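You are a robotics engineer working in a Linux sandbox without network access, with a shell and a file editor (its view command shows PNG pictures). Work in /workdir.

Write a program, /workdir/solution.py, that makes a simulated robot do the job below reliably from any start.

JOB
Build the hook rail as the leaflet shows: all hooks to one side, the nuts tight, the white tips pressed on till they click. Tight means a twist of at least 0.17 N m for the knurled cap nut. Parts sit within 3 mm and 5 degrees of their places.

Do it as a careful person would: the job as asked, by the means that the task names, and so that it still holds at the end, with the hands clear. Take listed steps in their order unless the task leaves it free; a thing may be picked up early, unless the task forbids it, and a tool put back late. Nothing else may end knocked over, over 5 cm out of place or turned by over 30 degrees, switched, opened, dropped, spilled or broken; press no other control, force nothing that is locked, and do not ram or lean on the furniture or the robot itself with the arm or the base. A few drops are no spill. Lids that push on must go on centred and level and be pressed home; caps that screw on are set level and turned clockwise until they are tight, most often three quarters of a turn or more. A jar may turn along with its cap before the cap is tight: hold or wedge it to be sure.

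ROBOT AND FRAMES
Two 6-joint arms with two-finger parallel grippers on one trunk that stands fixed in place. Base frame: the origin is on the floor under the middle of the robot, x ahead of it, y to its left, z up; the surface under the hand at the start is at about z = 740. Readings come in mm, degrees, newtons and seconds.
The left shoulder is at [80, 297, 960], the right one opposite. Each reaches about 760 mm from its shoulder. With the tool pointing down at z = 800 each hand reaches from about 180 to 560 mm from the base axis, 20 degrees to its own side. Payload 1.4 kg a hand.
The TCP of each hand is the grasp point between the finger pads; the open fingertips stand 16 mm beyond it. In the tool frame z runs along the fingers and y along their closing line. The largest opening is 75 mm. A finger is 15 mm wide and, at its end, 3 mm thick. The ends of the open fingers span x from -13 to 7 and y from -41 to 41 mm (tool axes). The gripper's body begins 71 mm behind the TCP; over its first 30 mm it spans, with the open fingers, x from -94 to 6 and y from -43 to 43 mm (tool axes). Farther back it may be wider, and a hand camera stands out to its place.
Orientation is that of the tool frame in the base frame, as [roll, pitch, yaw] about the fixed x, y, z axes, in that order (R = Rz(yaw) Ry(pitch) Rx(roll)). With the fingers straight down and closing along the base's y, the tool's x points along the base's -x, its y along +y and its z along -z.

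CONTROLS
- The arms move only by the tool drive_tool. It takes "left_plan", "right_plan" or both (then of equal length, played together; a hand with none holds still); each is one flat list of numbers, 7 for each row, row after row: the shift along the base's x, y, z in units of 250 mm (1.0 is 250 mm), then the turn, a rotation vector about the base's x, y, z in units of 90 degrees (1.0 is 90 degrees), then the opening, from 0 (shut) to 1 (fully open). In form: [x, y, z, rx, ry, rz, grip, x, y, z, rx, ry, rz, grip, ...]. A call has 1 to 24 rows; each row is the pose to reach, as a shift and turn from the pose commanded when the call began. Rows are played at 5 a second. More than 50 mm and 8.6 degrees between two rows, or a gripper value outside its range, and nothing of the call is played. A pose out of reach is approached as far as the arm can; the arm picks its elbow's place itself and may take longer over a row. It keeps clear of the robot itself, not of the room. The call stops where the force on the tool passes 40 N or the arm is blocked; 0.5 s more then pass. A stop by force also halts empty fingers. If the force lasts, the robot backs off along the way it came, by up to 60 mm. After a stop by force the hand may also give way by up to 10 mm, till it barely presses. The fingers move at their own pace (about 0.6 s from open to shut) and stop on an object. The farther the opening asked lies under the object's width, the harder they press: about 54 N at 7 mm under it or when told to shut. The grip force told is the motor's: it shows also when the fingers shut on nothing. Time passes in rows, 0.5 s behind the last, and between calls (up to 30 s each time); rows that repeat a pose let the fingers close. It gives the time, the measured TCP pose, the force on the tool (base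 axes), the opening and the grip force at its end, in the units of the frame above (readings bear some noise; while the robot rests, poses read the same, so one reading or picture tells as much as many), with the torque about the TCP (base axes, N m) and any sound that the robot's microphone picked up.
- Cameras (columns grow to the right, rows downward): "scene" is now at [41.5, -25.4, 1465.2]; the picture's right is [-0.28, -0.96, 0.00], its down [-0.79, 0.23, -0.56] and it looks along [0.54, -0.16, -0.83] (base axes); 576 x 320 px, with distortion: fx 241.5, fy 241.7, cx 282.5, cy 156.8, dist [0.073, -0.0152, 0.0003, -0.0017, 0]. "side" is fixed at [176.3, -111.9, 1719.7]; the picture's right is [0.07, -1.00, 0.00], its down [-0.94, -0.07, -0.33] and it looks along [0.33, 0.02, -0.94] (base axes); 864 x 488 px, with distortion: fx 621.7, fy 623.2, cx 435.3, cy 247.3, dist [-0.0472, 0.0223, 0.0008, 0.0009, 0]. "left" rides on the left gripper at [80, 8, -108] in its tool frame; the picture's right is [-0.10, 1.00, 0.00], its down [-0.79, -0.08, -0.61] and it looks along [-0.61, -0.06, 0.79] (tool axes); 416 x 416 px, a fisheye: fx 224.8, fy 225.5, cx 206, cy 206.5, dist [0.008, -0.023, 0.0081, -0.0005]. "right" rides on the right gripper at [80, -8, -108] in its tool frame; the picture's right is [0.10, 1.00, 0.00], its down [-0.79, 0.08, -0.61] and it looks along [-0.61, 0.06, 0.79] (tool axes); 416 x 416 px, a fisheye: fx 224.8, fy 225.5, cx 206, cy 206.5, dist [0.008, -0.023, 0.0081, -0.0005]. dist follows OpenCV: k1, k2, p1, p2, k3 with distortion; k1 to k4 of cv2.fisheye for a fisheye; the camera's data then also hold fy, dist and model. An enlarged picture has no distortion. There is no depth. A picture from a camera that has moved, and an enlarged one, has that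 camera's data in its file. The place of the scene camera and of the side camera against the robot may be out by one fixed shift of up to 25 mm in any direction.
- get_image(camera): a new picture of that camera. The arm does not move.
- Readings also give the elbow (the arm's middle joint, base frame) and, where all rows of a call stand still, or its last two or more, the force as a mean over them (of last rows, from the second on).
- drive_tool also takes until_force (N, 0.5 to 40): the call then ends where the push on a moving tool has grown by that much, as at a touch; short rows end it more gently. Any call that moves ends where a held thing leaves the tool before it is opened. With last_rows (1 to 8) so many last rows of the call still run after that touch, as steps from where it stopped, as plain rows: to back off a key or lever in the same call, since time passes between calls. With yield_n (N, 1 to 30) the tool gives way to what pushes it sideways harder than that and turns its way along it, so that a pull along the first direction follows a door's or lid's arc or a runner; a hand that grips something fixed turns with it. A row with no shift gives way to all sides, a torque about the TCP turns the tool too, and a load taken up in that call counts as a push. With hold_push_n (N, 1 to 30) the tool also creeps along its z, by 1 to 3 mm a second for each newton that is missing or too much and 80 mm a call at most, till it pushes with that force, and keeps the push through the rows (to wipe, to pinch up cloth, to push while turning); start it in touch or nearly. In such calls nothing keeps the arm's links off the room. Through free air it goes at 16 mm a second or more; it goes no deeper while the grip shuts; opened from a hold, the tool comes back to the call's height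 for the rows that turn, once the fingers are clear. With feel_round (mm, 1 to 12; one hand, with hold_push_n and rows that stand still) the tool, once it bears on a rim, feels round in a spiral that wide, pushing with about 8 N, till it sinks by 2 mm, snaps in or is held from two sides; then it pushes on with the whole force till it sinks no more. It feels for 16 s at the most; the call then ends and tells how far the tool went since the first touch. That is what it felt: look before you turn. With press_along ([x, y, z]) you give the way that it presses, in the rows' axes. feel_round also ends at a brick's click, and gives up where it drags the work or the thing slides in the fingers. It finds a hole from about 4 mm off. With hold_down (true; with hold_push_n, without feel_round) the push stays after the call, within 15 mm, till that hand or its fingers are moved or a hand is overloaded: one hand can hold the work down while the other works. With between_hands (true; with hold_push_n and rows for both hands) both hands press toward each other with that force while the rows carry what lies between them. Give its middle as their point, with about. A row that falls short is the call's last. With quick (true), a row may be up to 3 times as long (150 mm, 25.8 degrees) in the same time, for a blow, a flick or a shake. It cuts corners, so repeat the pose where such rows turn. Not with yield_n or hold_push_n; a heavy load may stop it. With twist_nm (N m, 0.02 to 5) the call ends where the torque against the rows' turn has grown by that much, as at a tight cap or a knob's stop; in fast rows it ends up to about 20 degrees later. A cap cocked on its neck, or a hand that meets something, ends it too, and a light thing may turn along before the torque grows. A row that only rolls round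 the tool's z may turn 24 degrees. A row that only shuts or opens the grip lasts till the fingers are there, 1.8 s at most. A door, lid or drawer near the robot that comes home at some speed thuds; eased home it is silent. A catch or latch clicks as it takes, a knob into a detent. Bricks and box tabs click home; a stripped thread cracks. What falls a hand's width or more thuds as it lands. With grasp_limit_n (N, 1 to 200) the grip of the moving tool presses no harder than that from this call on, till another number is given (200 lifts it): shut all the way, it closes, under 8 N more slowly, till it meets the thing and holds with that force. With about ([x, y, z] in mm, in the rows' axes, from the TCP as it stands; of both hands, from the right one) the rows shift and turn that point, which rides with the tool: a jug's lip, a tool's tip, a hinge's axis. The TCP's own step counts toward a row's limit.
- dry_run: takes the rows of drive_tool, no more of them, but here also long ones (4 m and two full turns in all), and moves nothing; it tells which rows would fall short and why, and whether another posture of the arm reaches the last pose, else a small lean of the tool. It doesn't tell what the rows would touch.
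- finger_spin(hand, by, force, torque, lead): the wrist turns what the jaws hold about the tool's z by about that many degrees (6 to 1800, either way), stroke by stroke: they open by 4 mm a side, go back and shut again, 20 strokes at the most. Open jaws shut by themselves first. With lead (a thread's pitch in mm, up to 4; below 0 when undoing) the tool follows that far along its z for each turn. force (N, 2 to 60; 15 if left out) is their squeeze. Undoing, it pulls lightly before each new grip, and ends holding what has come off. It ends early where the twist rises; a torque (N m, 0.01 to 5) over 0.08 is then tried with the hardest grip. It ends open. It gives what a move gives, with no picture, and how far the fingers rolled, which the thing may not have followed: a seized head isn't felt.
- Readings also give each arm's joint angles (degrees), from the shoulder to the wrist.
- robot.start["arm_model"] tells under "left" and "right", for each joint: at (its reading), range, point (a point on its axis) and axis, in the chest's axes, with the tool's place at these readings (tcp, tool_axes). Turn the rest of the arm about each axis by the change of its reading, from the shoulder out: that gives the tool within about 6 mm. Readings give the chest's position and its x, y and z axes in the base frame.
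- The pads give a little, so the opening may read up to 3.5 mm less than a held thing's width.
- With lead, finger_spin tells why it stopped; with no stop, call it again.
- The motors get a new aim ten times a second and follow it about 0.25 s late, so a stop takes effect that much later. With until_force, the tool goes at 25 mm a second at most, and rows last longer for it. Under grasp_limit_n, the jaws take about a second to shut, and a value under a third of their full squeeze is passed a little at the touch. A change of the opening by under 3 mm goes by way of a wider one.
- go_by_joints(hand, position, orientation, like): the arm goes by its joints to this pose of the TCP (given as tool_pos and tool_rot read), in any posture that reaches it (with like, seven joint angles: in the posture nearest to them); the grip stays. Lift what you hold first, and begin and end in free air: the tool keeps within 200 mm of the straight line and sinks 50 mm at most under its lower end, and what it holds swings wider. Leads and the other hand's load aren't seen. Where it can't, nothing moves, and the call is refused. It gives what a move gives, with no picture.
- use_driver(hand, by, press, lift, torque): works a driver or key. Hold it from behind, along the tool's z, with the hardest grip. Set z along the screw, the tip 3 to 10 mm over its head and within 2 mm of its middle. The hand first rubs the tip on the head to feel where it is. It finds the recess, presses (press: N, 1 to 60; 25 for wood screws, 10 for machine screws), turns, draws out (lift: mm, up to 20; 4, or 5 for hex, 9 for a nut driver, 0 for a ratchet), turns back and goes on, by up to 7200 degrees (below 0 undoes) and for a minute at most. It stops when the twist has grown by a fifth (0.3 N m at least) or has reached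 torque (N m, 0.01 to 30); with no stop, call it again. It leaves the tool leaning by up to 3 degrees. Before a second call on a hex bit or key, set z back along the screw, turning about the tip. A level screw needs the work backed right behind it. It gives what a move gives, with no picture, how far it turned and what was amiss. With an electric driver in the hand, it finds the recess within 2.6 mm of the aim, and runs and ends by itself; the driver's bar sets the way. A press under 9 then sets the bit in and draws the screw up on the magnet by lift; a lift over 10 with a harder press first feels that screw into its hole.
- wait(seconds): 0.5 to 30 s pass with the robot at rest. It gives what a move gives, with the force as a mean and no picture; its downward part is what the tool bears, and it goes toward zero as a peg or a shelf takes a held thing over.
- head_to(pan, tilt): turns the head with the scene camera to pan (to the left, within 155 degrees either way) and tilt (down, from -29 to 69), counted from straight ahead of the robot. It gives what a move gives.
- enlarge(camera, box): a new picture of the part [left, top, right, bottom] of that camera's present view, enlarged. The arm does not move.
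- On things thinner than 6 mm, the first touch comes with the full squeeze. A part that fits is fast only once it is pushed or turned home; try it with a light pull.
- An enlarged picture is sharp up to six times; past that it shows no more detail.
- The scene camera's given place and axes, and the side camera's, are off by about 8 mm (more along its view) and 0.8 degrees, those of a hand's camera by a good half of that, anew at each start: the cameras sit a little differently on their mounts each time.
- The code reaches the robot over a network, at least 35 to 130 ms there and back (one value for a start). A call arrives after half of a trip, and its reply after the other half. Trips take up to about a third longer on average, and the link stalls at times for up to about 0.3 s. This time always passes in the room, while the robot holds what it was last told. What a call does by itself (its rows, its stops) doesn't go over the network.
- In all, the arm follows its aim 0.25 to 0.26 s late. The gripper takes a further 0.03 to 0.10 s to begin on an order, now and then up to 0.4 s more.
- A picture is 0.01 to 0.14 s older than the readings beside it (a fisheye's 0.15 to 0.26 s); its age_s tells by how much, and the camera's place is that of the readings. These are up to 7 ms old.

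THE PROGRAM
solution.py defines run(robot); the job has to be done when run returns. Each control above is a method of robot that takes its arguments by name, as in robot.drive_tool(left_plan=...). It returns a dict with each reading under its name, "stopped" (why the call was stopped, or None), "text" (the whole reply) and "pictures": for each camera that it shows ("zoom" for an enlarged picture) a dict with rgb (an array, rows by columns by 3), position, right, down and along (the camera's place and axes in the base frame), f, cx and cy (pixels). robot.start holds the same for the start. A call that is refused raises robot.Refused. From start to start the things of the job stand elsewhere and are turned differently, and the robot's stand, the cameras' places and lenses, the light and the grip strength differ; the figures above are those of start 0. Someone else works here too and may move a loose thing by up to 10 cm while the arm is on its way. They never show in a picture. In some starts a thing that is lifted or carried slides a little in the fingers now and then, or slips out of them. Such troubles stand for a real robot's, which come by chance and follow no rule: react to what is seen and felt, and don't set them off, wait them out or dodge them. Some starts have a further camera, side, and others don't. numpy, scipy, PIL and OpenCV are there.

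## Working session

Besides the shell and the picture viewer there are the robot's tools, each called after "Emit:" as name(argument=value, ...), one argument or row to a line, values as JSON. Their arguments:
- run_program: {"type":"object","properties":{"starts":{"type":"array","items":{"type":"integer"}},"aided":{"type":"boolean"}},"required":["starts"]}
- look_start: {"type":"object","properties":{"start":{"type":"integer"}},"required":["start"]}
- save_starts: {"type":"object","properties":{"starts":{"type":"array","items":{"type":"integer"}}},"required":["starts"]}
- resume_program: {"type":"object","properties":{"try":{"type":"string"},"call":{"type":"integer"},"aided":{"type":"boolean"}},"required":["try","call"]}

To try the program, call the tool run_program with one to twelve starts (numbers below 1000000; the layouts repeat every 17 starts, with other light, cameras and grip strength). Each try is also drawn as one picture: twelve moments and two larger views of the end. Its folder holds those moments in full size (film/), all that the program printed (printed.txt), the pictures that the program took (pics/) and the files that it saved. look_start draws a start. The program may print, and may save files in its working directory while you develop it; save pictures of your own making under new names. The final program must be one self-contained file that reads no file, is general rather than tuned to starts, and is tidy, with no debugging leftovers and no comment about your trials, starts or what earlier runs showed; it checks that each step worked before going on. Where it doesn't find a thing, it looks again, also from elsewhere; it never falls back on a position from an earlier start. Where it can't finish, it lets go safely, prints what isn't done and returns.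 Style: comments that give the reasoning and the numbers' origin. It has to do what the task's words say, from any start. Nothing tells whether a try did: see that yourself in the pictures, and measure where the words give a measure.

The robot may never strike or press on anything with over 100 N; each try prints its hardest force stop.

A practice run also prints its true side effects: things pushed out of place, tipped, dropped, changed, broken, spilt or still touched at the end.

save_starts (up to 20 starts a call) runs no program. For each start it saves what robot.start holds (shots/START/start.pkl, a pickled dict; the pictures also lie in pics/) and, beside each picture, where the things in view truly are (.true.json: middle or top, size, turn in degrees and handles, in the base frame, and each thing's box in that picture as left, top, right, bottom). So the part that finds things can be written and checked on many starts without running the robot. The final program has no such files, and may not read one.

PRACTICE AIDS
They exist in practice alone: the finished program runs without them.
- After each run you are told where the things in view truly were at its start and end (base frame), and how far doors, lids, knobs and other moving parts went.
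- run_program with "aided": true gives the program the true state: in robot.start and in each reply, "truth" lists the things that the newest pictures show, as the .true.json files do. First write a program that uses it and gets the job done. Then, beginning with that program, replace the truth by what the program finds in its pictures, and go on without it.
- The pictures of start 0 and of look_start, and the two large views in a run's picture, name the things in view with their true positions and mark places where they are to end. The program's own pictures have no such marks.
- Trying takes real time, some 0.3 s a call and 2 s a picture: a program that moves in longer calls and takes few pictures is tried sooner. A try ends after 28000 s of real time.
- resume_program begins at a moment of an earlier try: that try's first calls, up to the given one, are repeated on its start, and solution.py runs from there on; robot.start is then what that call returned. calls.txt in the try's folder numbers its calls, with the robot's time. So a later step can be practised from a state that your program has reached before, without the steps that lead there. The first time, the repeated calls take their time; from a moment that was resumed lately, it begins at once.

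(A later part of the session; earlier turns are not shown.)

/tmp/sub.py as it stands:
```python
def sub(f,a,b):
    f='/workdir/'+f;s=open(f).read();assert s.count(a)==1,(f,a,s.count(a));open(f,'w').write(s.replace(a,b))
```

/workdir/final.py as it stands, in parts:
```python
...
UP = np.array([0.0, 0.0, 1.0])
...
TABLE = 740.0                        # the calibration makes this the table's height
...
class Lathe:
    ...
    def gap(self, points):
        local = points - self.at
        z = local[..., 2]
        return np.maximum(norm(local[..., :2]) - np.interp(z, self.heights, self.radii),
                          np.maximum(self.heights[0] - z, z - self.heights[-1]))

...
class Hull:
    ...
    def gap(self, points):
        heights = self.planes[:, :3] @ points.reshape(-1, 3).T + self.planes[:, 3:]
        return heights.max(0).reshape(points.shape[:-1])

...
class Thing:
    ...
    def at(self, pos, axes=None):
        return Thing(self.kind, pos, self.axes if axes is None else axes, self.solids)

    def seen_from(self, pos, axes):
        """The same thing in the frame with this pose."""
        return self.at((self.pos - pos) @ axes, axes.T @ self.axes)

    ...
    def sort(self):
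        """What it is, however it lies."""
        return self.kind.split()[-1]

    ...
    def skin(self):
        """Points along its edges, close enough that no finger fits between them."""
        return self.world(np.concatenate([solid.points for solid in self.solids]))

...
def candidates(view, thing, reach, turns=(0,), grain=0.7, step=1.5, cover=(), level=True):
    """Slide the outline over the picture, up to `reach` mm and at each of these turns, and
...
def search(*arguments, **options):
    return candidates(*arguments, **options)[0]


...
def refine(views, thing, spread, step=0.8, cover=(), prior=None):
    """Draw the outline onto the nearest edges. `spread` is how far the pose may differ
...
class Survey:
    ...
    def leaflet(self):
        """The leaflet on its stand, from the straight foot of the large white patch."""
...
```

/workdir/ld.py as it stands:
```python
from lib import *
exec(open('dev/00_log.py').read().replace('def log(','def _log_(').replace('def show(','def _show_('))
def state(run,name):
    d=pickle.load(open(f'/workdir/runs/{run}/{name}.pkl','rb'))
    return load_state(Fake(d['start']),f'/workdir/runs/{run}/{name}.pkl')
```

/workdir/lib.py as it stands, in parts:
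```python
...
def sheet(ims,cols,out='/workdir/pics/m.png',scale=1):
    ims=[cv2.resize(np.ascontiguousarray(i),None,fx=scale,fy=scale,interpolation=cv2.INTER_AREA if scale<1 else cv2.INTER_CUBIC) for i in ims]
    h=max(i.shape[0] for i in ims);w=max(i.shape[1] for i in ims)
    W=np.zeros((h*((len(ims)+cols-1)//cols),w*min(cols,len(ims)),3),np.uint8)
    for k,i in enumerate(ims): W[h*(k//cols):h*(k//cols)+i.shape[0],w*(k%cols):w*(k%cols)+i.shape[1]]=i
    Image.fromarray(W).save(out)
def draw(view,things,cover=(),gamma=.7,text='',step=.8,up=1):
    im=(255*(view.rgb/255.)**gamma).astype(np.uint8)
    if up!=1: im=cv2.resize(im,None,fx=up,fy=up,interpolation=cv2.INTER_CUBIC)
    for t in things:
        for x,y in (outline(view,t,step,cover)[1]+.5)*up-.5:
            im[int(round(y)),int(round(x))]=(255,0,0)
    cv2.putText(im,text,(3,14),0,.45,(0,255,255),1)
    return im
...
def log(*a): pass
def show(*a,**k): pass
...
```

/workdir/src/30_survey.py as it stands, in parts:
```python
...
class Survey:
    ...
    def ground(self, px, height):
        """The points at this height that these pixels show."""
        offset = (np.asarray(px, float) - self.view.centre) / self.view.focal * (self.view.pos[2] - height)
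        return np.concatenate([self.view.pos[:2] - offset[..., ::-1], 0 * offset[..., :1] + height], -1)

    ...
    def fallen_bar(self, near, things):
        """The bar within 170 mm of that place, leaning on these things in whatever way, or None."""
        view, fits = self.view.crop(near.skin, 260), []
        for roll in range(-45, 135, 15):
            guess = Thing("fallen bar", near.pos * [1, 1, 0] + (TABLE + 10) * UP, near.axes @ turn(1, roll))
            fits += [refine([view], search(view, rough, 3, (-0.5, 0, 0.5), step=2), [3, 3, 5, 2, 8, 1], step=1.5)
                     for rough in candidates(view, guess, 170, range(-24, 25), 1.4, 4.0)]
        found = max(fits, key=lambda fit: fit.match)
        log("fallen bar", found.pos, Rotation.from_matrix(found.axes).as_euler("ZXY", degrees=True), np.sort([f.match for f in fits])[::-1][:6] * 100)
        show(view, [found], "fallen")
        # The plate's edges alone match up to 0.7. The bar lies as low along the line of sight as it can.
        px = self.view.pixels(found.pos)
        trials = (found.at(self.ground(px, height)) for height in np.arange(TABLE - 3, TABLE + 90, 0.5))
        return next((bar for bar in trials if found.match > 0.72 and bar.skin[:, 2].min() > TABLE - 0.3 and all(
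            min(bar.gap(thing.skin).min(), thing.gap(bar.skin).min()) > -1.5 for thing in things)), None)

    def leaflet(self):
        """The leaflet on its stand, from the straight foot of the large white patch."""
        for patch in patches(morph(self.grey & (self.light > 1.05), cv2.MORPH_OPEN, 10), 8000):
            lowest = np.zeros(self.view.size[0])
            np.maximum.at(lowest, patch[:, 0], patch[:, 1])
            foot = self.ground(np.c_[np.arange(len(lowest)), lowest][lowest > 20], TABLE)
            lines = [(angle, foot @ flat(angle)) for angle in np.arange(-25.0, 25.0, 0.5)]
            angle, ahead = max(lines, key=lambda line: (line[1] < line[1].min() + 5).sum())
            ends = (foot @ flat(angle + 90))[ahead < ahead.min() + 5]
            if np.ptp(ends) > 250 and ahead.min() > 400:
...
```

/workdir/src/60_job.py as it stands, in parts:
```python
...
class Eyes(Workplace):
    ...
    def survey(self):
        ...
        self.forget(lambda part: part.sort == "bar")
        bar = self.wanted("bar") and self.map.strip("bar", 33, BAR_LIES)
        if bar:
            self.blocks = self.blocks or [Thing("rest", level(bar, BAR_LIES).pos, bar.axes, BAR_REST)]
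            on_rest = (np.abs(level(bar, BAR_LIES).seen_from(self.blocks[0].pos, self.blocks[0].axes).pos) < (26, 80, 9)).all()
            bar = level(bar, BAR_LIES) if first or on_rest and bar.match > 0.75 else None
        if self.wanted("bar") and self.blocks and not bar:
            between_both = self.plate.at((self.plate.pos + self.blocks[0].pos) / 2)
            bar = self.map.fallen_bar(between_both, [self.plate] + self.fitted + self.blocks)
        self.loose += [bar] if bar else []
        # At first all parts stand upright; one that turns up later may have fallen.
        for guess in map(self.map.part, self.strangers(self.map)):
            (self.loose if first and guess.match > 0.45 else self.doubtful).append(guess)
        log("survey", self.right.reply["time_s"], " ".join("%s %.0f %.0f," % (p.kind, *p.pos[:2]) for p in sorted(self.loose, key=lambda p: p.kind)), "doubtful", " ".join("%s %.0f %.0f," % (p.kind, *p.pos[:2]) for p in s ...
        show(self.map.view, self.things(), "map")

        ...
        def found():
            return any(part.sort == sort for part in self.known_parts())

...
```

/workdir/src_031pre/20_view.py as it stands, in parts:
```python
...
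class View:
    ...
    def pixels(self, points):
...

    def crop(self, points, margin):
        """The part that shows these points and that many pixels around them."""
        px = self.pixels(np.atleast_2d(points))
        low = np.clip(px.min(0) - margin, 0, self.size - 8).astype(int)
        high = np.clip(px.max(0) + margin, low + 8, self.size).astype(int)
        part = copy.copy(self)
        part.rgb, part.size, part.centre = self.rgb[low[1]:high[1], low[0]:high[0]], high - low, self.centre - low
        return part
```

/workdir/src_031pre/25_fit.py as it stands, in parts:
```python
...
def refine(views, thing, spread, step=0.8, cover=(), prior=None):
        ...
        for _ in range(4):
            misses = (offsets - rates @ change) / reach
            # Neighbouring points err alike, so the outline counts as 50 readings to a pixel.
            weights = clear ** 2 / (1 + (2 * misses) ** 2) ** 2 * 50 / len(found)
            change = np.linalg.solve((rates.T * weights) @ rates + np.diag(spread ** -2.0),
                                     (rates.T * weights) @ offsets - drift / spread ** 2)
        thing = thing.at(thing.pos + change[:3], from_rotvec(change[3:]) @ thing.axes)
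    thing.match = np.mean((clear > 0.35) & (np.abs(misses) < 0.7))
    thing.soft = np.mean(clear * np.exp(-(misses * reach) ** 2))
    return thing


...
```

```bash
cd /workdir && for d in runs/031_start*; do echo "== $d"; grep "DROP\|LIES\|fallen bar \[\|SETBACK\|DONE\|^FAILED" $d/log.txt | cut -c1-150 | awk '!s[$0]++' | head -24; done | head -220; ls runs/031_start17 | grep -v "^v" | head -30
```

```text
== runs/031_start17
DROP 0 0.14 [56.8 51.1 60.3] rest [86.  70.3 15. ]
fallen bar [ 526.2 -110.5  748.2] [ 4.1  0.6 15.3] [85.4 85.4 84.5 77.1 77.  76.6]
LIES fallen bar [35.7 49.8  6.5] [ 3.3  0.6 15.3]
look fallen bar [-0.9  0.8  1.7] -0.59 0.88
look fallen bar [0.1 0.4 1. ] -0.03 0.82
SETBACK the fingers missed a fallen bar 547.10
fallen bar [ 528.3 -109.5  748.3] [ 4.   0.6 14.8] [89.6 89.4 85.1 73.2 71.6 71.1]
look fallen bar [-2.9 -0.3  0.1] 0.06 0.34
look fallen bar [0.9 0.8 1.1] -0.73 0.94
SETBACK the fingers missed a fallen bar 611.80
fallen bar [ 655.  -137.6  750.3] [-6.1 -0.1 58.8] [76.8 76.7 75.6 75.5 74.5 70.7]
look fallen bar [ 5.7 -0.7  1.2] 1.06 0.83
look fallen bar [-1.3  0.2 -0.9] -0.51 0.58
SETBACK the fingers missed a fallen bar 748.00
fallen bar [ 653.6 -150.3  750.4] [-6.1 -0.1 58.6] [76.8 75.5 75.3 74.1 72.4 69.9]
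look fallen bar [ 5.2 -0.6  1.2] 0.91 0.73
look fallen bar [-0.7  0.1 -0.4] -0.35 0.53
SETBACK the fingers missed a fallen bar 884.30
fallen bar [ 656.3 -124.4  750.4] [-6.1 -0.1 58.8] [74.6 73.8 73.2 72.2 71.6 69.9]
look fallen bar [3.4 0.1 3.6] 0.78 0.77
look fallen bar [-0.1  0.  -0.1] -0.48 0.57
SETBACK the fingers missed a fallen bar 1024.00
fallen bar [ 655.  -137.1  750.3] [-6.1 -0.  58.7] [78.4 78.2 76.6 73.9 73.9 71.7]
look fallen bar [ 3.5 -0.3  3.9] 0.04 0.99
== runs/031_start18
SETBACK a spacer is not where it was 282.70
DROP 0 0.50 [10.7 30.9 72.1] rest [77.2 72.7 15.8]
fallen bar [ 455.7 -161.5  749.3] [ 0.2 -0.1 20. ] [80.3 80.2 79.1 77.6 75.9 74.6]
LIES fallen bar [33.3 31.2 10.8] [-0.8 -0.1 20. ]
look fallen bar [ 0.6 -2.8 -0.4] -0.01 0.71
look fallen bar [ 0.4  1.5 -2.5] 0.17 0.84
DROP 1 0.82 [-28.7   6.6  73.9] rest [77.2 72.7 15.8]
fallen bar [ 391.9 -185.5  749.2] [  1.    0.1 -29.9] [97.4 97.2 97.  95.5 95.1 72.7]
LIES fallen bar [-46.8   7.5   9.8] [  0.    0.1 -29.9]
look fallen bar [ 0.2 -0.2 -0.6] -0.14 0.86
look fallen bar [ 0.6 -0.5  0.6] -0.21 0.77
SETBACK the fingers met something beside a fallen bar 552.60
fallen bar [ 392.3 -185.5  749. ] [  1.    0.  -30.1] [95.2 95.1 95.  94.4 93.6 73.2]
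SETBACK no hand can get at a fallen bar 619.00
fallen bar [ 391.9 -184.2  749.8] [  1.    0.1 -27.6] [97.2 97.1 96.6 96.6 95.1 94.7]
SETBACK no hand can get at a fallen bar 658.70
fallen bar [ 391.6 -185.4  750. ] [  1.1   0.1 -27.7] [96.5 96.2 96.  95.  94.9 73.1]
fallen bar [ 392.  -186.6  749.3] [  1.    0.1 -29.9] [96.1 95.6 95.3 93.8 93.3 72.9]
look fallen bar [ 0.4  1.9 -0.7] -0.23 0.77
look fallen bar [ 0.8 -1.5  0.5] -0.30 0.90
DROP 2 0.67 [-7.  15.1 71. ] rest [76.9 72.1 15.8]
fallen bar [ 390.7 -177.2  749.1] [  0.8   0.2 -29.7] [96.8 96.7 95.4 93.2 92.5 72.9]
LIES fallen bar [-46.8  15.7   9.8] [  0.1   0.2 -29.7]
look fallen bar [ 0.6 -0.8 -0.6] -0.20 0.70
== runs/031_start19
DROP 0 0.93 [-43.6  -0.5  70.6] rest [95.2 23.5 14.7]
fallen bar [ 421.9 -144.7  747.9] [6.1 0.8 0.5] [84.8 79.9 79.9 78.3 78.2 76. ]
LIES fallen bar [-51.    1.6   3.2] [1.5 0.8 0.5]
SETBACK no hand can get at a fallen bar 548.10
fallen bar [ 421.3 -144.6  748.4] [6.1 0.8 0.7] [84.6 81.1 81.1 80.4 79.3 72.7]
SETBACK no hand can get at a fallen bar 584.20
fallen bar [ 421.9 -144.8  747.7] [6.1 0.8 0.5] [85.1 81.4 79.4 79.1 76.3 75.2]
fallen bar [ 421.8 -144.3  748.2] [6.1 0.7 0.6] [85.2 81.6 80.2 80.  79.4 78. ]
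fallen bar [ 421.8 -144.7  747.8] [6.1 0.8 0.5] [85.3 82.1 81.7 81.1 75.2 72.7]
fallen bar [ 421.8 -144.7  747.8] [6.1 0.8 0.5] [85.3 81.6 81.2 80.9 75.2 74.9]
fallen bar [ 421.3 -144.6  748.4] [6.1 0.8 0.7] [85.8 82.  81.6 81.6 73.5 73.3]
fallen bar [ 422.  -144.8  747.8] [6.1 0.8 0.5] [85.7 80.7 79.6 78.8 77.6 74.7]
FAILED Traceback (most recent call last):
== runs/031_start20
DROP 0 0.34 [36.8 30.  62.6] rest [91.  50.8 14.8]
fallen bar [ 500.  -110.2  748.3] [ 1.5  0.3 16.7] [90.8 90.  89.2 75.8 74.2 73.5]
LIES fallen bar [38.2 30.1  5.8] [ 1.8  0.3 16.7]
look fallen bar [-0.6 -1.3  0.5] -0.05 0.79
look fallen bar [-0.5 -0.4 -0.5] -0.20 0.99
DROP 1 1.00 [-41.3   0.8  72.1] rest [91.  50.8 14.8]
fallen bar [ 410.9 -137.3  747.7] [-0.8  0.5  0.3] [87.1 87.1 85.3 84.7 84.  75.6]
LIES fallen bar [-49.6   1.9   2.3] [-0.5  0.5  0.3]
SETBACK no hand can get at a fallen bar 523.20
fallen bar [ 410.7 -139.5  748.1] [-0.6  0.9  0.2] [88.7 87.1 85.  82.8 75.7 74.9]
SETBACK no hand can get at a fallen bar 560.80
fallen bar [ 411.  -137.4  747.7] [-0.8  0.5  0.3] [88.1 86.6 84.8 84.3 76.5 74.5]
fallen bar [ 411.  -137.6  747.7] [-0.6  0.9  0.2] [88.9 86.6 84.7 84.1 75.1 74. ]
fallen bar [ 409.  -134.6  751. ] [-0.5  1.   1.8] [87.5 87.4 86.6 84.6 82.2 76.4]
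look fallen bar [ 1.2 -2.6 -3.4] -0.59 0.95
look fallen bar [ 0.7 -1.  -0.3] -0.17 0.98
SETBACK the fingers missed a fallen bar 709.30
fallen bar [ 422.3 -139.4  750. ] [ -1.3   0.1 120.8] [86.3 85.9 84.9 84.9 84.7 84.4]
look fallen bar [ 6.7 -0.4 -0.1] -0.09 0.17
SETBACK a fallen bar is not where it was 749.80
fallen bar [ 422.2 -141.3  750.2] [ -1.3   0.  120.4] [86.6 85.2 85.1 84.8 84.4 84.2]
look fallen bar [ 5.4 -2.7 -0.3] -0.67 0.29
SETBACK a fallen bar is not where it was 789.60
fallen bar [ 420.6 -136.7  749.7] [-1.1  0.4 -3.4] [86.  84.6 84.1 84.1 83.7 83.6]
== runs/031_start21
DROP 0 0.74 [-0.4 28.3 75.5] rest [ 83.1 148.2  14.9]
fallen bar [ 414.6 -264.9  750.2] [  0.8   0.4 -30. ] [81.3 80.7 78.9 78.6 78.3 77.4]
LIES fallen bar [-39.5  31.3   9.4] [  0.4   0.4 -30. ]
look fallen bar [ 3.1 -0.7 -2.8] -0.42 0.91
look fallen bar [-0.5 -1.1 -1.5] -0.05 0.57
DROP 1 0.16 [65.3 94.5 63.8] rest [ 83.1 148.2  14.9]
LIES bar [62.9 97.4 14.9] [-3.8 -0.  -0. ]
DROP 2 0.96 [-42.9   0.1  73.5] rest [ 83.1 148.2  14.9]
fallen bar [ 406.1 -293.4  749.9] [ -1.7   0.8 -25.3] [80.3 76.9 76.5 73.3 73.  73. ]
LIES fallen bar [-48.7   3.2   9.9] [ -2.2   0.8 -25.3]
look fallen bar [ 2.7 -2.1 -0.9] -0.13 0.62
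look fallen bar [ 0.3 -1.  -0.7] 0.15 0.81
DROP 3 0.48 [31.8 63.7 69.9] rest [ 83.1 148.2  14.9]
fallen bar [ 485.5 -230.6  749.1] [-0.5 -0.7 24.1] [90.  89.2 89.1 64.5 63.3 62.9]
LIES fallen bar [31.4 65.4  8.9] [-0.9 -0.7 24.1]
look fallen bar [ 0.3 -4.1 -0.4] 0.17 0.76
look fallen bar [0.2 0.1 0.9] -0.10 0.79
SETBACK the fingers missed a fallen bar 782.80
fallen bar [ 493.5 -233.4  750.6] [-1.  -0.4 88.8] [83.3 82.7 73.4 68.  66.  64.1]
look fallen bar [ 3.2 -3.  -2.1] 69.83 0.80
look fallen bar [-1.3 -0.3  0.5] -48.31 0.92
DONE
== runs/031_start22
DROP 0 0.65 [-10.8   3.   68.6] rest [109.9   2.6  14.5]
fallen bar [ 441.6 -170.   749.7] [ -2.8   0.1 -31. ] [81.8 81.7 81.4 80.9 79.5 78.8]
LIES fallen bar [-34.8   4.8   8.5] [ -1.5   0.1 -31. ]
SETBACK no hand can get at a fallen bar 350.60
fallen bar [ 439.6 -170.   749.9] [ -2.3   0.9 -13.2] [84.  83.7 83.4 82.4 82.3 82.1]
look fallen bar [-0.4  0.1  1. ] -0.11 0.96
look fallen bar [0.2 0.6 0.4] -0.00 0.91
DROP 1 0.26 [45.   5.6 62.2] rest [109.9   2.6  14.5]
fallen bar [ 518.2 -170.7  749.6] [-4.9  0.1 11.6] [87.6 87.3 87.1 60.5 58.8 58.7]
LIES fallen bar [43.6  5.5  6. ] [-3.5  0.1 11.6]
look fallen bar [-1.5 -0.6 -1. ] -0.53 0.93
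look fallen bar [0.4 0.3 0.5] 0.06 0.96
DROP 2 0.50 [16.9  4.5 65.2] rest [109.9   2.6  14.5]
fallen bar [ 513.  -173.6  749.5] [-3.2 -0.3 15.7] [85.2 84.6 83.8 59.6 59.3 58.3]
LIES fallen bar [38.7  2.4  5.5] [-1.9 -0.3 15.7]
look fallen bar [-2.2 -0.3  0.1] 0.01 0.97
look fallen bar [ 0.1 -0.4  0. ] -0.04 0.67
DROP 3 0.86 [-31.9   0.9  70.6] rest [109.9   2.6  14.5]
fallen bar [ 444.8 -172.5  748.8] [ -2.1   0.  -32.8] [92.4 92.2 92.1 91.5 79.2 77.5]
LIES fallen bar [-32.2   2.6   8.5] [ -0.7   0.  -32.8]
SETBACK no hand can get at a fallen bar 700.80
fallen bar [ 445.2 -172.5  748.8] [ -2.3  -0.3 -32.9] [90.5 90.  89.5 88.9 77.  75.9]
look fallen bar [1.4 1.1 0.3] 0.51 0.50
look fallen bar [-2.2  0.5  2. ] -0.42 0.50
== runs/031_start25
DROP 0 0.60 [18.6  1.7 64.9] rest [112.5  -8.6  13.1]
fallen bar [471.6 -69.  748.4] [ 2.3 -0.2 13.2] [93.4 92.1 90.9 77.2 72.1 71.8]
LIES fallen bar [41.  -1.1  4.6] [-1.6 -0.2 13.2]
look fallen bar [ 0.1  0.3 -0.6] -0.68 0.92
look fallen bar [-1.1 -0.3 -0.8] -0.24 0.63
DROP 1 0.45 [17.1  0.2 65.8] rest [112.5  -8.6  13.1]
fallen bar [489.3 -69.5 747.6] [-0.8  0.1  7.6] [92.8 92.8 92.6 90.8 90.6 90.2]
LIES fallen bar [60.5 -3.1  1.1] [-4.7  0.1  7.6]
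look fallen bar [-0.2 -1.   4.3] -1.07 0.95
look fallen bar [ 0.4 -0.1  0.2] -0.12 0.87
DROP 2 0.15 [75.  -2.9 58.9] rest [112.5  -8.6  13.1]
fallen bar [499.5 -68.4 748.1] [1.6 0.6 1.2] [89.9 87.9 86.9 85.7 76.2 74.7]
LIES fallen bar [70.1 -2.6  2.6] [-2.3  0.6  1.2]
look fallen bar [ 3.1 -1.5 -0.1] -0.67 0.73
look fallen bar [ 1.2  0.3 -1.3] -0.21 0.87
DROP 3 0.97 [-41.8  -0.2  72.6] rest [112.5  -8.6  13.1]
fallen bar [390.1 -73.5 748.4] [  4.6   0.3 -13.1] [89.  87.  83.8 82.4 82.4 82.2]
LIES fallen bar [-46.4   0.9   3.6] [  0.2   0.3 -13.1]
look fallen bar [1.7 0.3 4.1] -0.73 0.96
look fallen bar [-0.8  0.4 -0.1] 0.03 0.92
DONE
== runs/031_start28
DROP 0 0.30 [ 64.6 -96.2  57.9] rest [ 107.5 -150.5   15.1]
fallen bar [ 545.4 -293.9  748.7] [ 5.6 -0.   0.3] [97.4 97.1 96.5 65.5 61.  60.9]
LIES fallen bar [ 64.3 -95.4   1.1] [ 0.5 -0.   0.3]
look fallen bar [-1.2  2.6 -1.4] -0.52 0.98
look fallen bar [ 2.  -0.5  1.4] -0.27 0.89
DROP 1 0.79 [-17.2 -16.8  69.2] rest [ 107.5 -150.5   15.1]
fallen bar [ 431.9 -224.5  749.9] [  4.1   0.2 -24.8] [83.1 82.6 82.4 78.5 78.4 75.9]
LIES fallen bar [-47.  -13.4   8.1] [ -1.    0.2 -24.8]
look fallen bar [ 2.3 -1.8 -0.7] -0.83 0.73
look fallen bar [ 0.1 -0.5 -0.2] -0.13 0.46
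DROP 2 0.81 [-15.8 -14.8  68.7] rest [ 107.5 -150.5   15.1]
fallen bar [ 441.  -221.9  749.9] [  5.5  -0.  -32.8] [88.2 88.1 87.6 87.3 75.2 74.9]
LIES fallen bar [-38.2 -11.2   9.1] [  0.5  -0.  -32.8]
SETBACK no hand can get at a fallen bar 706.50
fallen bar [ 442.6 -222.1  749.8] [  5.5  -0.  -32.8] [89.1 88.3 87.3 87.3 87.3 74.6]
SETBACK no hand can get at a fallen bar 745.90
fallen bar [ 441.2 -222.1  749.7] [  5.5  -0.  -32.9] [88.  87.8 87.  86.9 74.8 74.4]
fallen bar [ 439.5 -221.6  750. ] [  5.6  -0.  -33. ] [85.7 85.6 85.4 84.4 84.4 73.9]
fallen bar [ 441.3 -222.1  749.5] [  5.5  -0.  -32.8] [87.1 87.1 86.9 86.5 74.4 74.3]
fallen bar [ 442.6 -222.1  749.8] [  5.5  -0.  -32.7] [87.2 86.8 86.7 86.7 86.2 74.8]
fallen bar [ 441.1 -222.   749.8] [  5.5  -0.  -32.8] [86.6 86.4 86.  85.8 84.7 74.7]
fallen bar [ 439.7 -221.7  749.6] [  5.5  -0.  -33. ] [86.3 85.9 84.7 84.6 84.2 74.4]
FAILED Traceback (most recent call last):
== runs/031_start31
DROP 0 0.18 [ 74.8 -14.1  58.2] rest [116.1 -18.3  14.4]
fallen bar [540.9 -74.3 747.7] [-3.3  0.3  5.2] [96.7 96.6 96.3 95.9 92.1 91.6]
LIES fallen bar [ 70.9 -11.6   4.9] [9.  0.3 5.2]
look fallen bar [-0.5 -1.7 -0.4] 0.35 0.96
look fallen bar [-0.4 -0.8 -0.3] 0.00 0.96
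DROP 1 0.82 [-34.8  -0.5  69.4] rest [116.1 -18.3  14.4]
fallen bar [439.  -40.8 749.4] [-11.   -0.5 -15.2] [87.  86.9 86.7 81.8 81.7 80.1]
LIES fallen bar [-21.1  -1.2  20.9] [ -0.6  -0.5 -15.2]
look fallen bar [ 1.4 -5.  -2.4] -0.17 0.41
look fallen bar [ 3.  -0.9  0.4] -0.09 0.50
SETBACK the fingers missed a fallen bar 601.90
fallen bar [439.3 -41.3 749.3] [-11.   -0.5 -15.2] [84.7 84.2 83.7 82.4 81.9 81.5]
look fallen bar [ 1.2 -0.4 -0.4] -0.24 0.30
SETBACK a fallen bar is not where it was 645.20
fallen bar [439.9 -41.1 750.1] [-10.4   0.4 -30.8] [85.8 84.9 80.9 80.6 80.4 80.2]
look fallen bar [-0.2  4.7 -0.7] -0.51 0.43
look fallen bar [ 1.8 -1.8  0. ] 0.05 0.32
SETBACK the fingers missed a fallen bar 700.10
fallen bar [450.1 -42.7 750.2] [-10.1  -0.2 -29.6] [84.8 84.2 83.4 82.8 82.7 74.7]
look fallen bar [ 2.1 -2.  -0.8] -1.20 0.28
SETBACK a fallen bar is not where it was 740.10
fallen bar [449.6 -42.3 750.4] [-10.1  -0.2 -29.6] [86.6 86.4 83.5 83.2 81.5 81.4]
look fallen bar [ 1.  -4.1 -1.8] 0.69 0.23
SETBACK a fallen bar is not where it was 780.00
== runs/031_start33
DROP 0 0.47 [18.3 -8.2 65.2] rest [ 84.5 -18.9  14.2]
fallen bar [ 555.5 -163.   750. ] [ 3.  -0.4  0.1] [82.6 82.4 78.  67.2 66.6 65.2]
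LIES fallen bar [ 26.9 -10.4   8.2] [ 1.3 -0.4  0.1]
look fallen bar [-0.2 -2.2  0.1] -1.08 0.87
look fallen bar [-0.2  0.5  0.3] 0.09 0.84
DROP 1 0.87 [-32.7  -2.   71.7] rest [ 85.2 -21.6  14.2]
fallen bar [ 489.1 -159.6  749.7] [  5.   -0.4 -12.4] [87.5 86.4 86.3 85.6 85.2 84.2]
LIES fallen bar [-24.8   3.1  20.7] [ -0.9  -0.4 -12.4]
look fallen bar [ 5.4 -7.8 -1.5] 0.40 0.33
look fallen bar [ 3.2 -0.9 -1. ] -1.63 0.34
SETBACK the fingers missed a fallen bar 689.80
calls.txt
drop0.pkl
film
film.png
log.txt
pics
printed.txt
solution.py
spacer.pkl
```

```bash
cd /workdir && python3 - <<'EOF'
from sub import sub
sub('src/30_survey.py','''        found = max(fits, key=lambda fit: fit.match)
        log("fallen bar", found.pos, Rotation.from_matrix(found.axes).as_euler("ZXY", degrees=True), np.sort([f.match for f in fits])[::-1][:6] * 100)
        show(view, [found], "fallen")
        # The plate's edges alone match up to 0.7. The bar lies as low along the line of sight as it can.
        px = self.view.pixels(found.pos)
        trials = (found.at(self.ground(px, height)) for height in np.arange(TABLE - 3, TABLE + 90, 0.5))
        return next((bar for bar in trials if found.match > 0.72 and bar.skin[:, 2].min() > TABLE - 0.3 and all(
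            min(bar.gap(thing.skin).min(), thing.gap(bar.skin).min()) > -1.5 for thing in things)), None)
''','''        # The plate's edges alone match up to 0.7. The bar lies as low along the line of sight
        # as it can, and a roll that would leave it high in the air is the less likely.
        best, best_score = None, 0.7
        for fit in sorted(fits, key=lambda fit: -fit.match):
            for height in np.arange(TABLE - 3, TABLE + 60, 0.5):
                bar = fit.at(self.ground(self.view.pixels(fit.pos), height))
                rise = bar.skin[:, 2].min() - TABLE
                if fit.match - 0.005 * max(rise, 0) <= best_score:
                    break
                if rise > -0.3 and all(min(bar.gap(thing.skin).min(), thing.gap(bar.skin).min()) > -1.5 for thing in things):
                    best, best_score = bar, fit.match - 0.005 * max(rise, 0)
        log("fallen bar", best and best.pos, best and Rotation.from_matrix(best.axes).as_euler("ZXY", degrees=True), best_score)
        show(view, [best] if best else [], "fallen")
        return best
''')
sub('src/60_job.py','''            bar = self.map.fallen_bar(between_both, [self.plate] + self.fitted + self.blocks)
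''','''            fixed = [self.plate] + self.fitted + self.blocks + ([self.leaflet] if self.leaflet else [])
            bar = self.map.fallen_bar(between_both, fixed)
''')
sub('src/25_fit.py','''    thing.soft = np.mean(clear * np.exp(-(misses * reach) ** 2))
''','')
sub('src/20_view.py','''

    def crop(''','''
    def crop(''')
EOF
cat > /tmp/t11.py <<'EOF'
import sys,re,time,glob,os;sys.path.insert(0,'/workdir')
from ld import *
for run in sys.argv[1:]:
  for f_ in sorted(glob.glob(f'runs/{run}/drop?.pkl')):
    J=state(run,os.path.basename(f_)[:-4])
    old=[b for b in J.loose if b.sort=='bar']
    t=time.time();bar=J.map.fallen_bar(J.plate.at((J.plate.pos+J.blocks[0].pos)/2),[J.plate]+J.fitted+J.blocks+([J.leaflet] if J.leaflet else []))
    d=lambda b:(lambda c:str((c.pos.round(1).tolist(),Rotation.from_matrix(c.axes).as_euler('ZXY',degrees=True).round(1).tolist())))(b.seen_from(J.plate.pos,J.plate.axes)) if b else None
    print(f_[5:],round(time.time()-t,1),d(old[0] if old else None),'->',d(bar))
EOF
cat lib.py | head -30; export OMP_NUM_THREADS=1; (python3 /tmp/t11.py 031_start17 031_start18 031_start19 031_start20 031_start21 > /tmp/a.txt 2>&1 &  python3 /tmp/t11.py 031_start22 031_start25 031_start28 031_start31 031_start33 > /tmp/b.txt 2>&1; wait); cat /tmp/a.txt /tmp/b.txt | grep -v "^fallen"
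```

```text
import glob,pickle,json,sys
for f in sorted(glob.glob('/workdir/src/*.py')): exec(compile(open(f).read(),f,'exec'))
from PIL import Image
class Fake:
    def __init__(s,start): s.start=start
def load_pic(png):
    d=json.load(open(png[:-4]+'.json'));d['rgb']=np.array(Image.open(png).convert('RGB'));return d
def sheet(ims,cols,out='/workdir/pics/m.png',scale=1):
    ims=[cv2.resize(np.ascontiguousarray(i),None,fx=scale,fy=scale,interpolation=cv2.INTER_AREA if scale<1 else cv2.INTER_CUBIC) for i in ims]
    h=max(i.shape[0] for i in ims);w=max(i.shape[1] for i in ims)
    W=np.zeros((h*((len(ims)+cols-1)//cols),w*min(cols,len(ims)),3),np.uint8)
    for k,i in enumerate(ims): W[h*(k//cols):h*(k//cols)+i.shape[0],w*(k%cols):w*(k%cols)+i.shape[1]]=i
    Image.fromarray(W).save(out)
def draw(view,things,cover=(),gamma=.7,text='',step=.8,up=1):
    im=(255*(view.rgb/255.)**gamma).astype(np.uint8)
    if up!=1: im=cv2.resize(im,None,fx=up,fy=up,interpolation=cv2.INTER_CUBIC)
    for t in things:
        for x,y in (outline(view,t,step,cover)[1]+.5)*up-.5:
            im[int(round(y)),int(round(x))]=(255,0,0)
    cv2.putText(im,text,(3,14),0,.45,(0,255,255),1)
    return im
np.set_printoptions(linewidth=200,suppress=True)
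def tune(D,shape,p0,steps,rounds=3):
    """D: [views, thing, spread, cover]; joint Gauss-Newton by coordinate probing"""
    p=np.array(p0,float);steps=np.array(steps,float)
    def ev(p,keep=False):
        S=shape(p);c=0
        for e in D:
            r=refine(e[0],Thing(e[1].kind,e[1].pos,e[1].axes,S),e[2],cover=e[3]);c+=getattr(r,'soft',0)
            if keep: e[1]=r
031_start17/drop0.pkl 17.2 ([35.7, 49.8, 6.5], [3.3, 0.6, 15.3]) -> ([35.4, 49.8, 7.0], [3.3, 0.7, 15.2])
031_start18/drop0.pkl 16.4 ([33.3, 31.2, 10.8], [-0.8, -0.1, 20.0]) -> ([33.3, 31.2, 10.8], [-0.8, -0.1, 20.0])
031_start18/drop1.pkl 16.1 ([-46.8, 7.5, 9.8], [0.0, 0.1, -29.9]) -> ([-46.8, 7.5, 9.8], [0.0, 0.1, -29.9])
031_start18/drop2.pkl 17.2 ([-46.8, 15.7, 9.8], [0.1, 0.2, -29.7]) -> ([-46.8, 15.8, 9.8], [0.1, 0.2, -29.7])
031_start19/drop0.pkl 18.1 ([-51.0, 1.6, 3.2], [1.5, 0.8, 0.5]) -> ([-51.0, 1.6, 3.2], [1.5, 0.8, 0.5])
031_start20/drop0.pkl 18.4 ([38.2, 30.1, 5.8], [1.8, 0.3, 16.7]) -> ([38.2, 30.1, 5.8], [1.8, 0.3, 16.7])
031_start20/drop1.pkl 17.3 ([-49.6, 1.9, 2.3], [-0.5, 0.5, 0.3]) -> ([-50.8, 2.3, 4.3], [-0.2, 1.0, 1.8])
031_start21/drop0.pkl 19.0 ([-39.5, 31.3, 9.4], [0.4, 0.4, -30.0]) -> ([-39.5, 31.3, 9.4], [0.4, 0.4, -30.0])
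031_start21/drop1.pkl 17.1 ([62.9, 97.4, 14.9], [-3.8, -0.0, -0.0]) -> ([62.6, 97.0, 15.4], [-4.2, -0.6, -1.2])
031_start21/drop2.pkl 18.1 ([-48.7, 3.2, 9.9], [-2.2, 0.8, -25.3]) -> ([-48.7, 3.1, 9.9], [-2.2, 0.8, -25.3])
031_start21/drop3.pkl 17.2 ([31.4, 65.4, 8.9], [-0.9, -0.7, 24.1]) -> ([31.4, 65.4, 8.9], [-0.9, -0.7, 24.1])
031_start22/drop0.pkl 16.7 ([-34.8, 4.8, 8.5], [-1.5, 0.1, -31.0]) -> ([-34.8, 4.8, 8.5], [-1.5, 0.1, -31.0])
031_start22/drop1.pkl 17.1 ([43.6, 5.5, 6.0], [-3.5, 0.1, 11.6]) -> ([43.6, 5.5, 6.0], [-3.5, 0.1, 11.6])
031_start22/drop2.pkl 17.0 ([38.7, 2.4, 5.5], [-1.9, -0.3, 15.7]) -> ([38.7, 2.5, 5.5], [-1.9, -0.3, 15.7])
031_start22/drop3.pkl 17.4 ([-32.2, 2.6, 8.5], [-0.7, 0.0, -32.8]) -> ([-32.7, 2.8, 9.5], [-1.0, -0.3, -32.8])
031_start25/drop0.pkl 17.7 ([41.0, -1.1, 4.6], [-1.6, -0.2, 13.2]) -> ([41.0, -1.1, 4.6], [-1.6, -0.2, 13.2])
031_start25/drop1.pkl 17.0 ([60.5, -3.1, 1.1], [-4.7, 0.1, 7.6]) -> ([60.5, -3.1, 1.1], [-4.7, 0.1, 7.6])
031_start25/drop2.pkl 17.3 ([70.1, -2.6, 2.6], [-2.3, 0.6, 1.2]) -> ([70.1, -2.6, 2.6], [-2.3, 0.6, 1.2])
031_start25/drop3.pkl 18.2 ([-46.4, 0.9, 3.6], [0.2, 0.3, -13.1]) -> ([-46.4, 0.9, 3.6], [0.2, 0.3, -13.1])
031_start28/drop0.pkl 18.2 ([64.3, -95.4, 1.1], [0.5, -0.0, 0.3]) -> ([64.3, -95.4, 1.1], [0.5, -0.0, 0.2])
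031_start28/drop1.pkl 19.5 ([-47.0, -13.4, 8.1], [-1.0, 0.2, -24.8]) -> ([-47.0, -13.4, 8.1], [-1.0, 0.2, -24.8])
031_start28/drop2.pkl 17.7 ([-38.2, -11.2, 9.1], [0.5, -0.0, -32.8]) -> ([-38.2, -11.3, 9.1], [0.5, -0.0, -32.7])
031_start31/drop0.pkl 18.6 ([70.9, -11.6, 4.9], [9.0, 0.3, 5.2]) -> ([70.9, -11.9, 4.9], [9.5, 1.1, 5.4])
031_start31/drop1.pkl 18.0 ([-21.1, -1.2, 20.9], [-0.6, -0.5, -15.2]) -> ([-21.1, -1.2, 20.9], [-0.6, -0.5, -15.2])
031_start33/drop0.pkl 16.9 ([26.9, -10.4, 8.2], [1.3, -0.4, 0.1]) -> ([27.3, -10.6, 7.7], [1.3, -0.4, 0.1])
031_start33/drop1.pkl 16.2 ([-24.8, 3.1, 20.7], [-0.9, -0.4, -12.4]) -> ([207.2, -32.1, 11.2], [0.0, 0.1, 45.9])
```

```bash
cd /workdir && cat > /tmp/t12.py <<'EOF'
import sys,re,time,glob,os;sys.path.insert(0,'/workdir')
from ld import *
ims=[]
for run,n in (('031_start31','drop1'),('031_start33','drop1')):
    J=state(run,n);b=[b for b in J.loose if b.sort=='bar'][0]
    print(J.leaflet and J.leaflet.pos, J.plate.pos)
    v=J.map.view.crop(b.pos,110)
    ims+= [draw(v,[],up=3,gamma=.5),draw(v,[b],up=3,gamma=.5,step=2)]
sheet(ims,2)
EOF
python3 /tmp/t12.py; ls runs/031_start33/film | head -20
```

```text
[699.36236227  48.90418039 740.        ] [453.70290096 -43.07026947 739.5613507 ]
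[708.21312142  74.43619853 740.        ] [ 507.02384269 -158.1222482   739.84653672]
00_0s.png
01_56s.png
02_95s.png
03_158s.png
04_248s.png
05_344s.png
06_515s.png
07_638s.png
08_738s.png
09_838s.png
10_934s.png
11_1034s.png
```

View /workdir/pics/m.png

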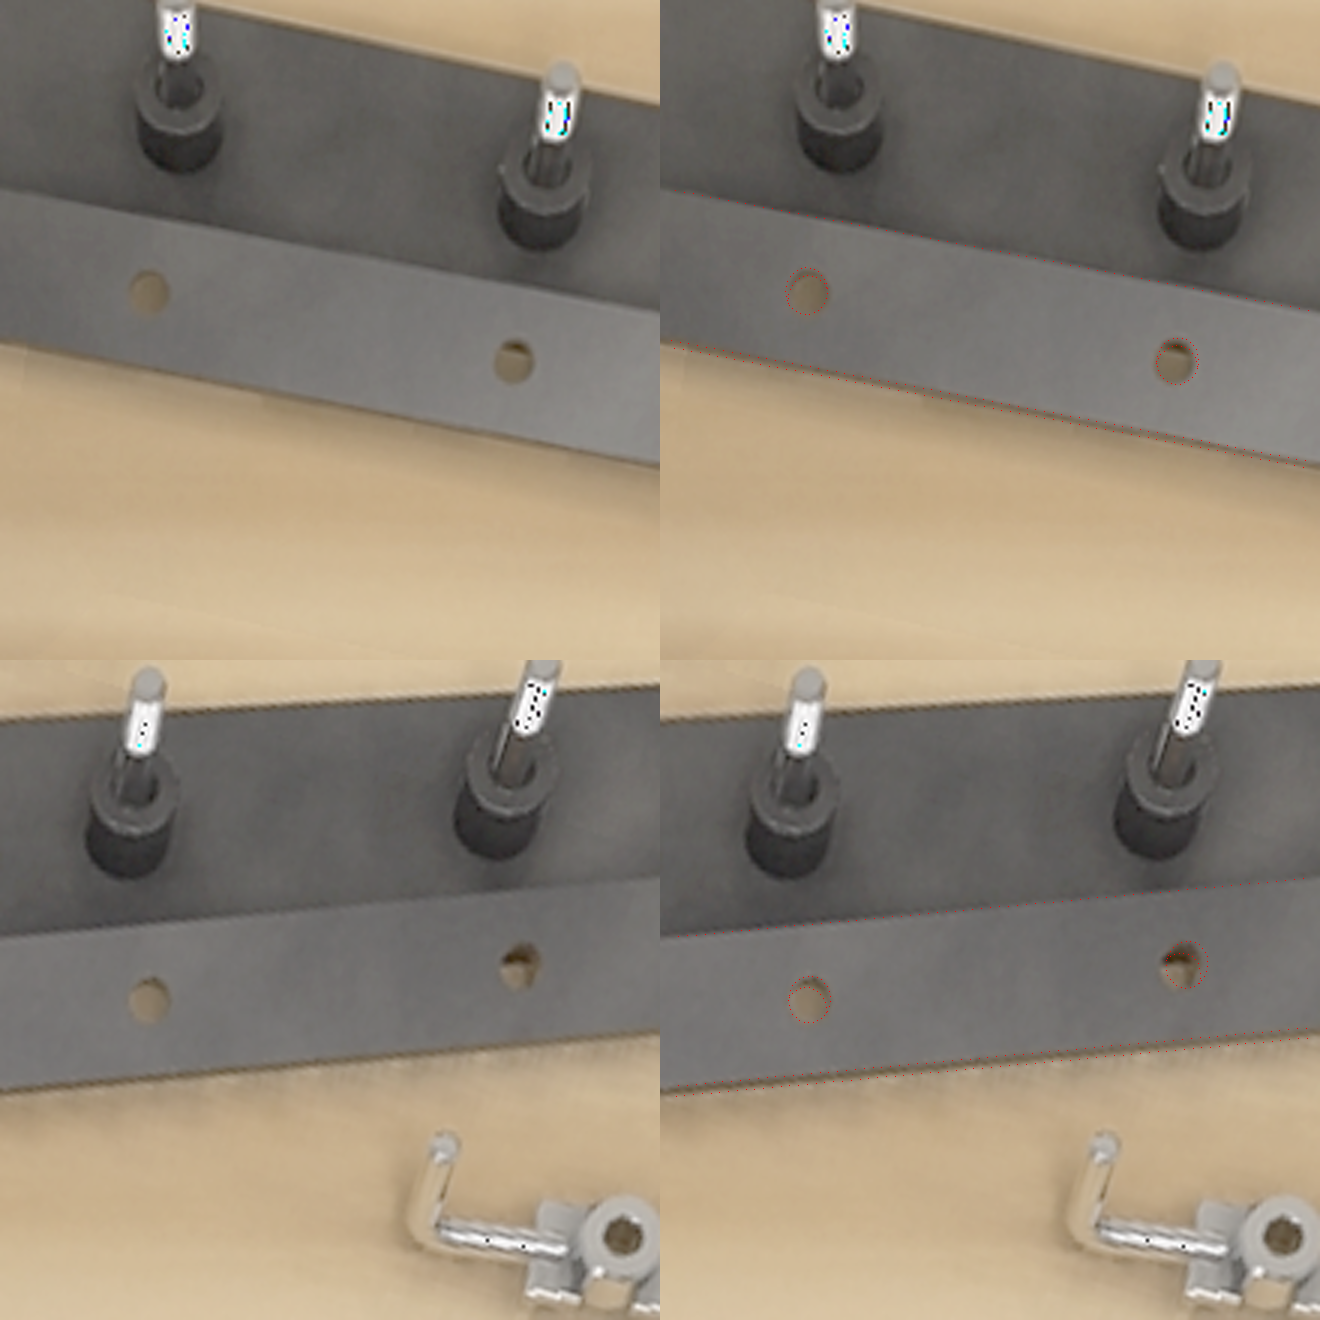

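```bash
cd /workdir && grep -h "follow" runs/031_start31/log.txt | head; grep -h follow runs/031_start33/log.txt | head -5; echo; grep -h "^follow" runs/030_start*/log.txt runs/026_start*/log.txt | awk '{print}' | sort | uniq | head -70; cat > /tmp/t13.py <<'EOF'
import sys,re,time,glob,os;sys.path.insert(0,'/workdir')
from ld import *
for run,n in (('031_start31','drop1'),('031_start33','drop1'),('031_start20','drop1'),('031_start19','drop0'),('031_start28','drop2')):
    J=state(run,n);K=state(run,'spacer');plate=K.plate;cover=K.fitted
    view = J.map.view.crop(plate.skin, 220);g=plate.at(plate.pos * [1, 1, 0] + TABLE * UP)
    print(run)
    for c in candidates(view, g, 110, range(-12, 13, 2), 2.0, 4.0, cover)+[g,search(view,g,5,(-1,0,1),0.7,2.0,cover)]:
        r=refine([view], c, [3, 3, 0, 0, 0, 1], step=2);r2=refine([view], c, [3, 3, 0, 0, 0, 1], step=2,cover=cover)
        print('  ',(c.pos-plate.pos).round(1),round(float(c.match),2),(r.pos-plate.pos).round(1),round(r.yaw-plate.yaw,1),round(r.match,2),(r2.pos-plate.pos).round(1),round(r2.match,2))
EOF
python3 /tmp/t13.py
```

```text
follow [0.9 0.8 0.4] 0.02 0.60
follow [0.6 1.5 0.4] -0.01 0.61
follow [-22.7   5.2   0.4] 1.92 0.38
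follow [ 1.2 -0.2  0.4] 0.42 0.27
follow [0.  0.2 0.4] 0.03 0.36
follow [11.4 -3.   0.4] 1.66 0.29
follow [0.4 2.5 0.4] -0.28 0.30
follow [ 2.  -0.9  0.4] 0.23 0.30
follow [ 1.3 -0.9  0.4] -0.06 0.27
follow [0.4 2.1 0.4] -0.15 0.29
follow [ 0.4 -0.4  0.2] 1.66 0.48
follow [-1.4 -0.6  0.2] 2.20 0.43
follow [-21.4  -3.7   0.2] 1.97 0.25
follow [-0.   0.4  0.2] 0.31 0.30
follow [-0.   0.4  0.2] 0.33 0.31

follow [ 0.1 -0.8 -0.5] 0.56 0.59
follow [ 0.1 -1.3  1.8] 1.73 0.56
follow [ 0.2 -1.2  0.7] 0.36 0.49
follow [ 0.3 -0.4  1. ] -0.14 0.47
follow [ 0.4 -0.1  0.7] 0.17 0.64
follow [ 0.4 -0.4 -0.2] 0.22 0.62
follow [ 0.4 -1.8  0.9] 0.01 0.71
follow [ 0.5 -0.5  1. ] -0.19 0.46
follow [ 0.8 -1.1 -0.2] 0.24 0.57
follow [ 0.9 -0.4  0.2] 0.54 0.56
follow [ 1.  -0.3  0.1] -0.35 0.62
follow [ 1.  -2.2  3.3] -0.32 0.49
follow [ 1.  -2.2  3.3] -0.32 0.50
follow [ 1.2 -0.2 -0.5] 0.18 0.70
follow [ 1.6 -1.9 -0.2] 0.15 0.52
follow [ 1.8 -1.3 -0.5] 0.21 0.62
follow [ 3.1 -2.3  0.7] -0.12 0.37
follow [-0.  -0.1  0.3] 0.27 0.49
follow [-0.  -2.   0.7] -0.63 0.34
follow [-0.1  2.2  0.7] -0.16 0.56
follow [-0.3 -0.9  1.4] -0.23 0.54
follow [-0.5 -0.7  1. ] 0.02 0.41
follow [-0.8  2.4  0.7] -0.31 0.49
follow [-0.9  0.4  0.7] -0.25 0.49
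follow [-1.   2.3  1.4] -0.05 0.63
follow [-1.  -2.5  0.6] 0.01 0.49
follow [-1.2  3.   1.4] -0.29 0.65
follow [-1.6  1.   1.9] -0.27 0.49
follow [-1.6 -1.1  3.3] 0.15 0.45
follow [-1.6 -1.3  0.1] 1.96 0.47
follow [-1.7  0.   0.6] -0.07 0.44
follow [-1.8  1.8  0.7] 0.40 0.50
follow [-1.9  0.1 -0.5] 1.72 0.40
follow [-1.9  2.2  1.4] 0.13 0.46
follow [-1.9 -4.3  1. ] 0.43 0.49
follow [-12.2   2.7   0.7] -0.49 0.35
follow [-2.1  0.4  0.6] -0.18 0.42
follow [-2.1 -1.1  0.6] -0.17 0.40
follow [-2.1 -4.   0.6] -0.33 0.42
follow [-2.6  0.9  1.9] 0.27 0.65
follow [0.1 0.3 1.4] -0.28 0.55
follow [0.1 2.2 0.7] -0.16 0.57
follow [0.1 2.5 3.3] -2.19 0.47
follow [0.3 0.3 3.3] -0.22 0.49
follow [0.5 0.6 0.7] 0.31 0.48
follow [0.5 0.6 0.7] 0.31 0.49
follow [0.6 2.6 0.7] -0.18 0.57
follow [1.4 1.1 1.4] -1.93 0.46
031_start31
   [-22.    4.    0.4] 0.46 [-22.7   5.2   0.4] 1.9 0.38 [-22.7   5.3   0.4] 0.38
   [0.  0.  0.4] 0.45 [0.7 0.8 0.4] -0.0 0.42 [0.7 0.8 0.4] 0.43
   [-22.   -2.    0.4] 0.41 [-23.1  -1.5   0.4] 2.4 0.29 [-23.1  -1.5   0.4] 0.28
   [0.  0.  0.4] 0.0 [0.7 0.8 0.4] -0.0 0.42 [0.7 0.8 0.4] 0.43
   [0.7 0.7 0.4] 0.42 [0.7 0.8 0.4] -0.0 0.42 [0.7 0.8 0.4] 0.43
031_start33
   [-24.   -4.    0.2] 0.46 [-22.9  -4.3   0.2] 4.1 0.26 [-22.9  -4.3   0.2] 0.26
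   [-2.   0.   0.2] 0.45 [-2.4 -1.2  0.2] 1.3 0.41 [-2.4 -1.2  0.2] 0.41
   [-24.    2.    0.2] 0.41 [-23.7   2.1   0.2] 2.0 0.26 [-23.7   2.2   0.2] 0.26
   [0.  0.  0.2] 0.0 [ 0.5 -0.9  0.2] 0.2 0.31 [ 0.5 -0.9  0.2] 0.3
   [-2.1 -0.7  0.2] 0.39 [-2.4 -1.2  0.2] 1.3 0.42 [-2.4 -1.2  0.2] 0.42
031_start20
   [0.  0.  0.8] 0.68 [-0.2  0.8  0.8] 0.5 0.66 [-0.2  0.8  0.8] 0.7
   [-2.  -6.   0.8] 0.53 [-1.3 -6.8  0.8] -0.2 0.42 [-1.3 -6.8  0.8] 0.44
   [ 0.  10.   0.8] 0.53 [-0.2  9.8  0.8] 0.5 0.46 [-0.2  9.4  0.8] 0.47
   [0.  0.  0.8] 0.0 [-0.2  0.8  0.8] 0.5 0.66 [-0.2  0.8  0.8] 0.7
   [-0.7  0.7  0.8] 0.65 [-0.2  0.8  0.8] 0.5 0.66 [-0.2  0.8  0.8] 0.7
031_start19
   [0.  0.  0.7] 0.69 [ 0.1 -0.2  0.7] 0.0 0.67 [ 0.1 -0.2  0.7] 0.71
   [0.  6.  0.7] 0.54 [-0.5  6.5  0.7] 0.0 0.52 [-0.5  6.6  0.7] 0.54
   [  2.  -10.    0.7] 0.52 [ 1.6 -9.8  0.7] -0.4 0.39 [ 1.6 -9.8  0.7] 0.4
   [0.  0.  0.7] 0.0 [ 0.1 -0.2  0.7] 0.0 0.67 [ 0.1 -0.2  0.7] 0.71
   [ 0.7 -0.7  0.7] 0.68 [ 0.1 -0.2  0.7] 0.0 0.68 [ 0.1 -0.2  0.7] 0.71
031_start28
   [-2.   0.   1.1] 0.44 [-1.4 -0.   1.1] 0.9 0.39 [-1.4  0.1  1.1] 0.41
   [-24.   -2.    1.1] 0.43 [-25.8  -2.    1.1] 0.2 0.37 [-25.8  -1.9   1.1] 0.37
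   [-24.  -14.    1.1] 0.4 [-24.8 -13.9   1.1] 0.3 0.34 [-24.7 -13.9   1.1] 0.34
   [0.  0.  1.1] 0.0 [-1.4 -0.   1.1] 0.9 0.39 [-1.4  0.   1.1] 0.4
   [-1.4  0.   1.1] 0.41 [-1.4 -0.   1.1] 1.0 0.39 [-1.4  0.   1.1] 0.4
```

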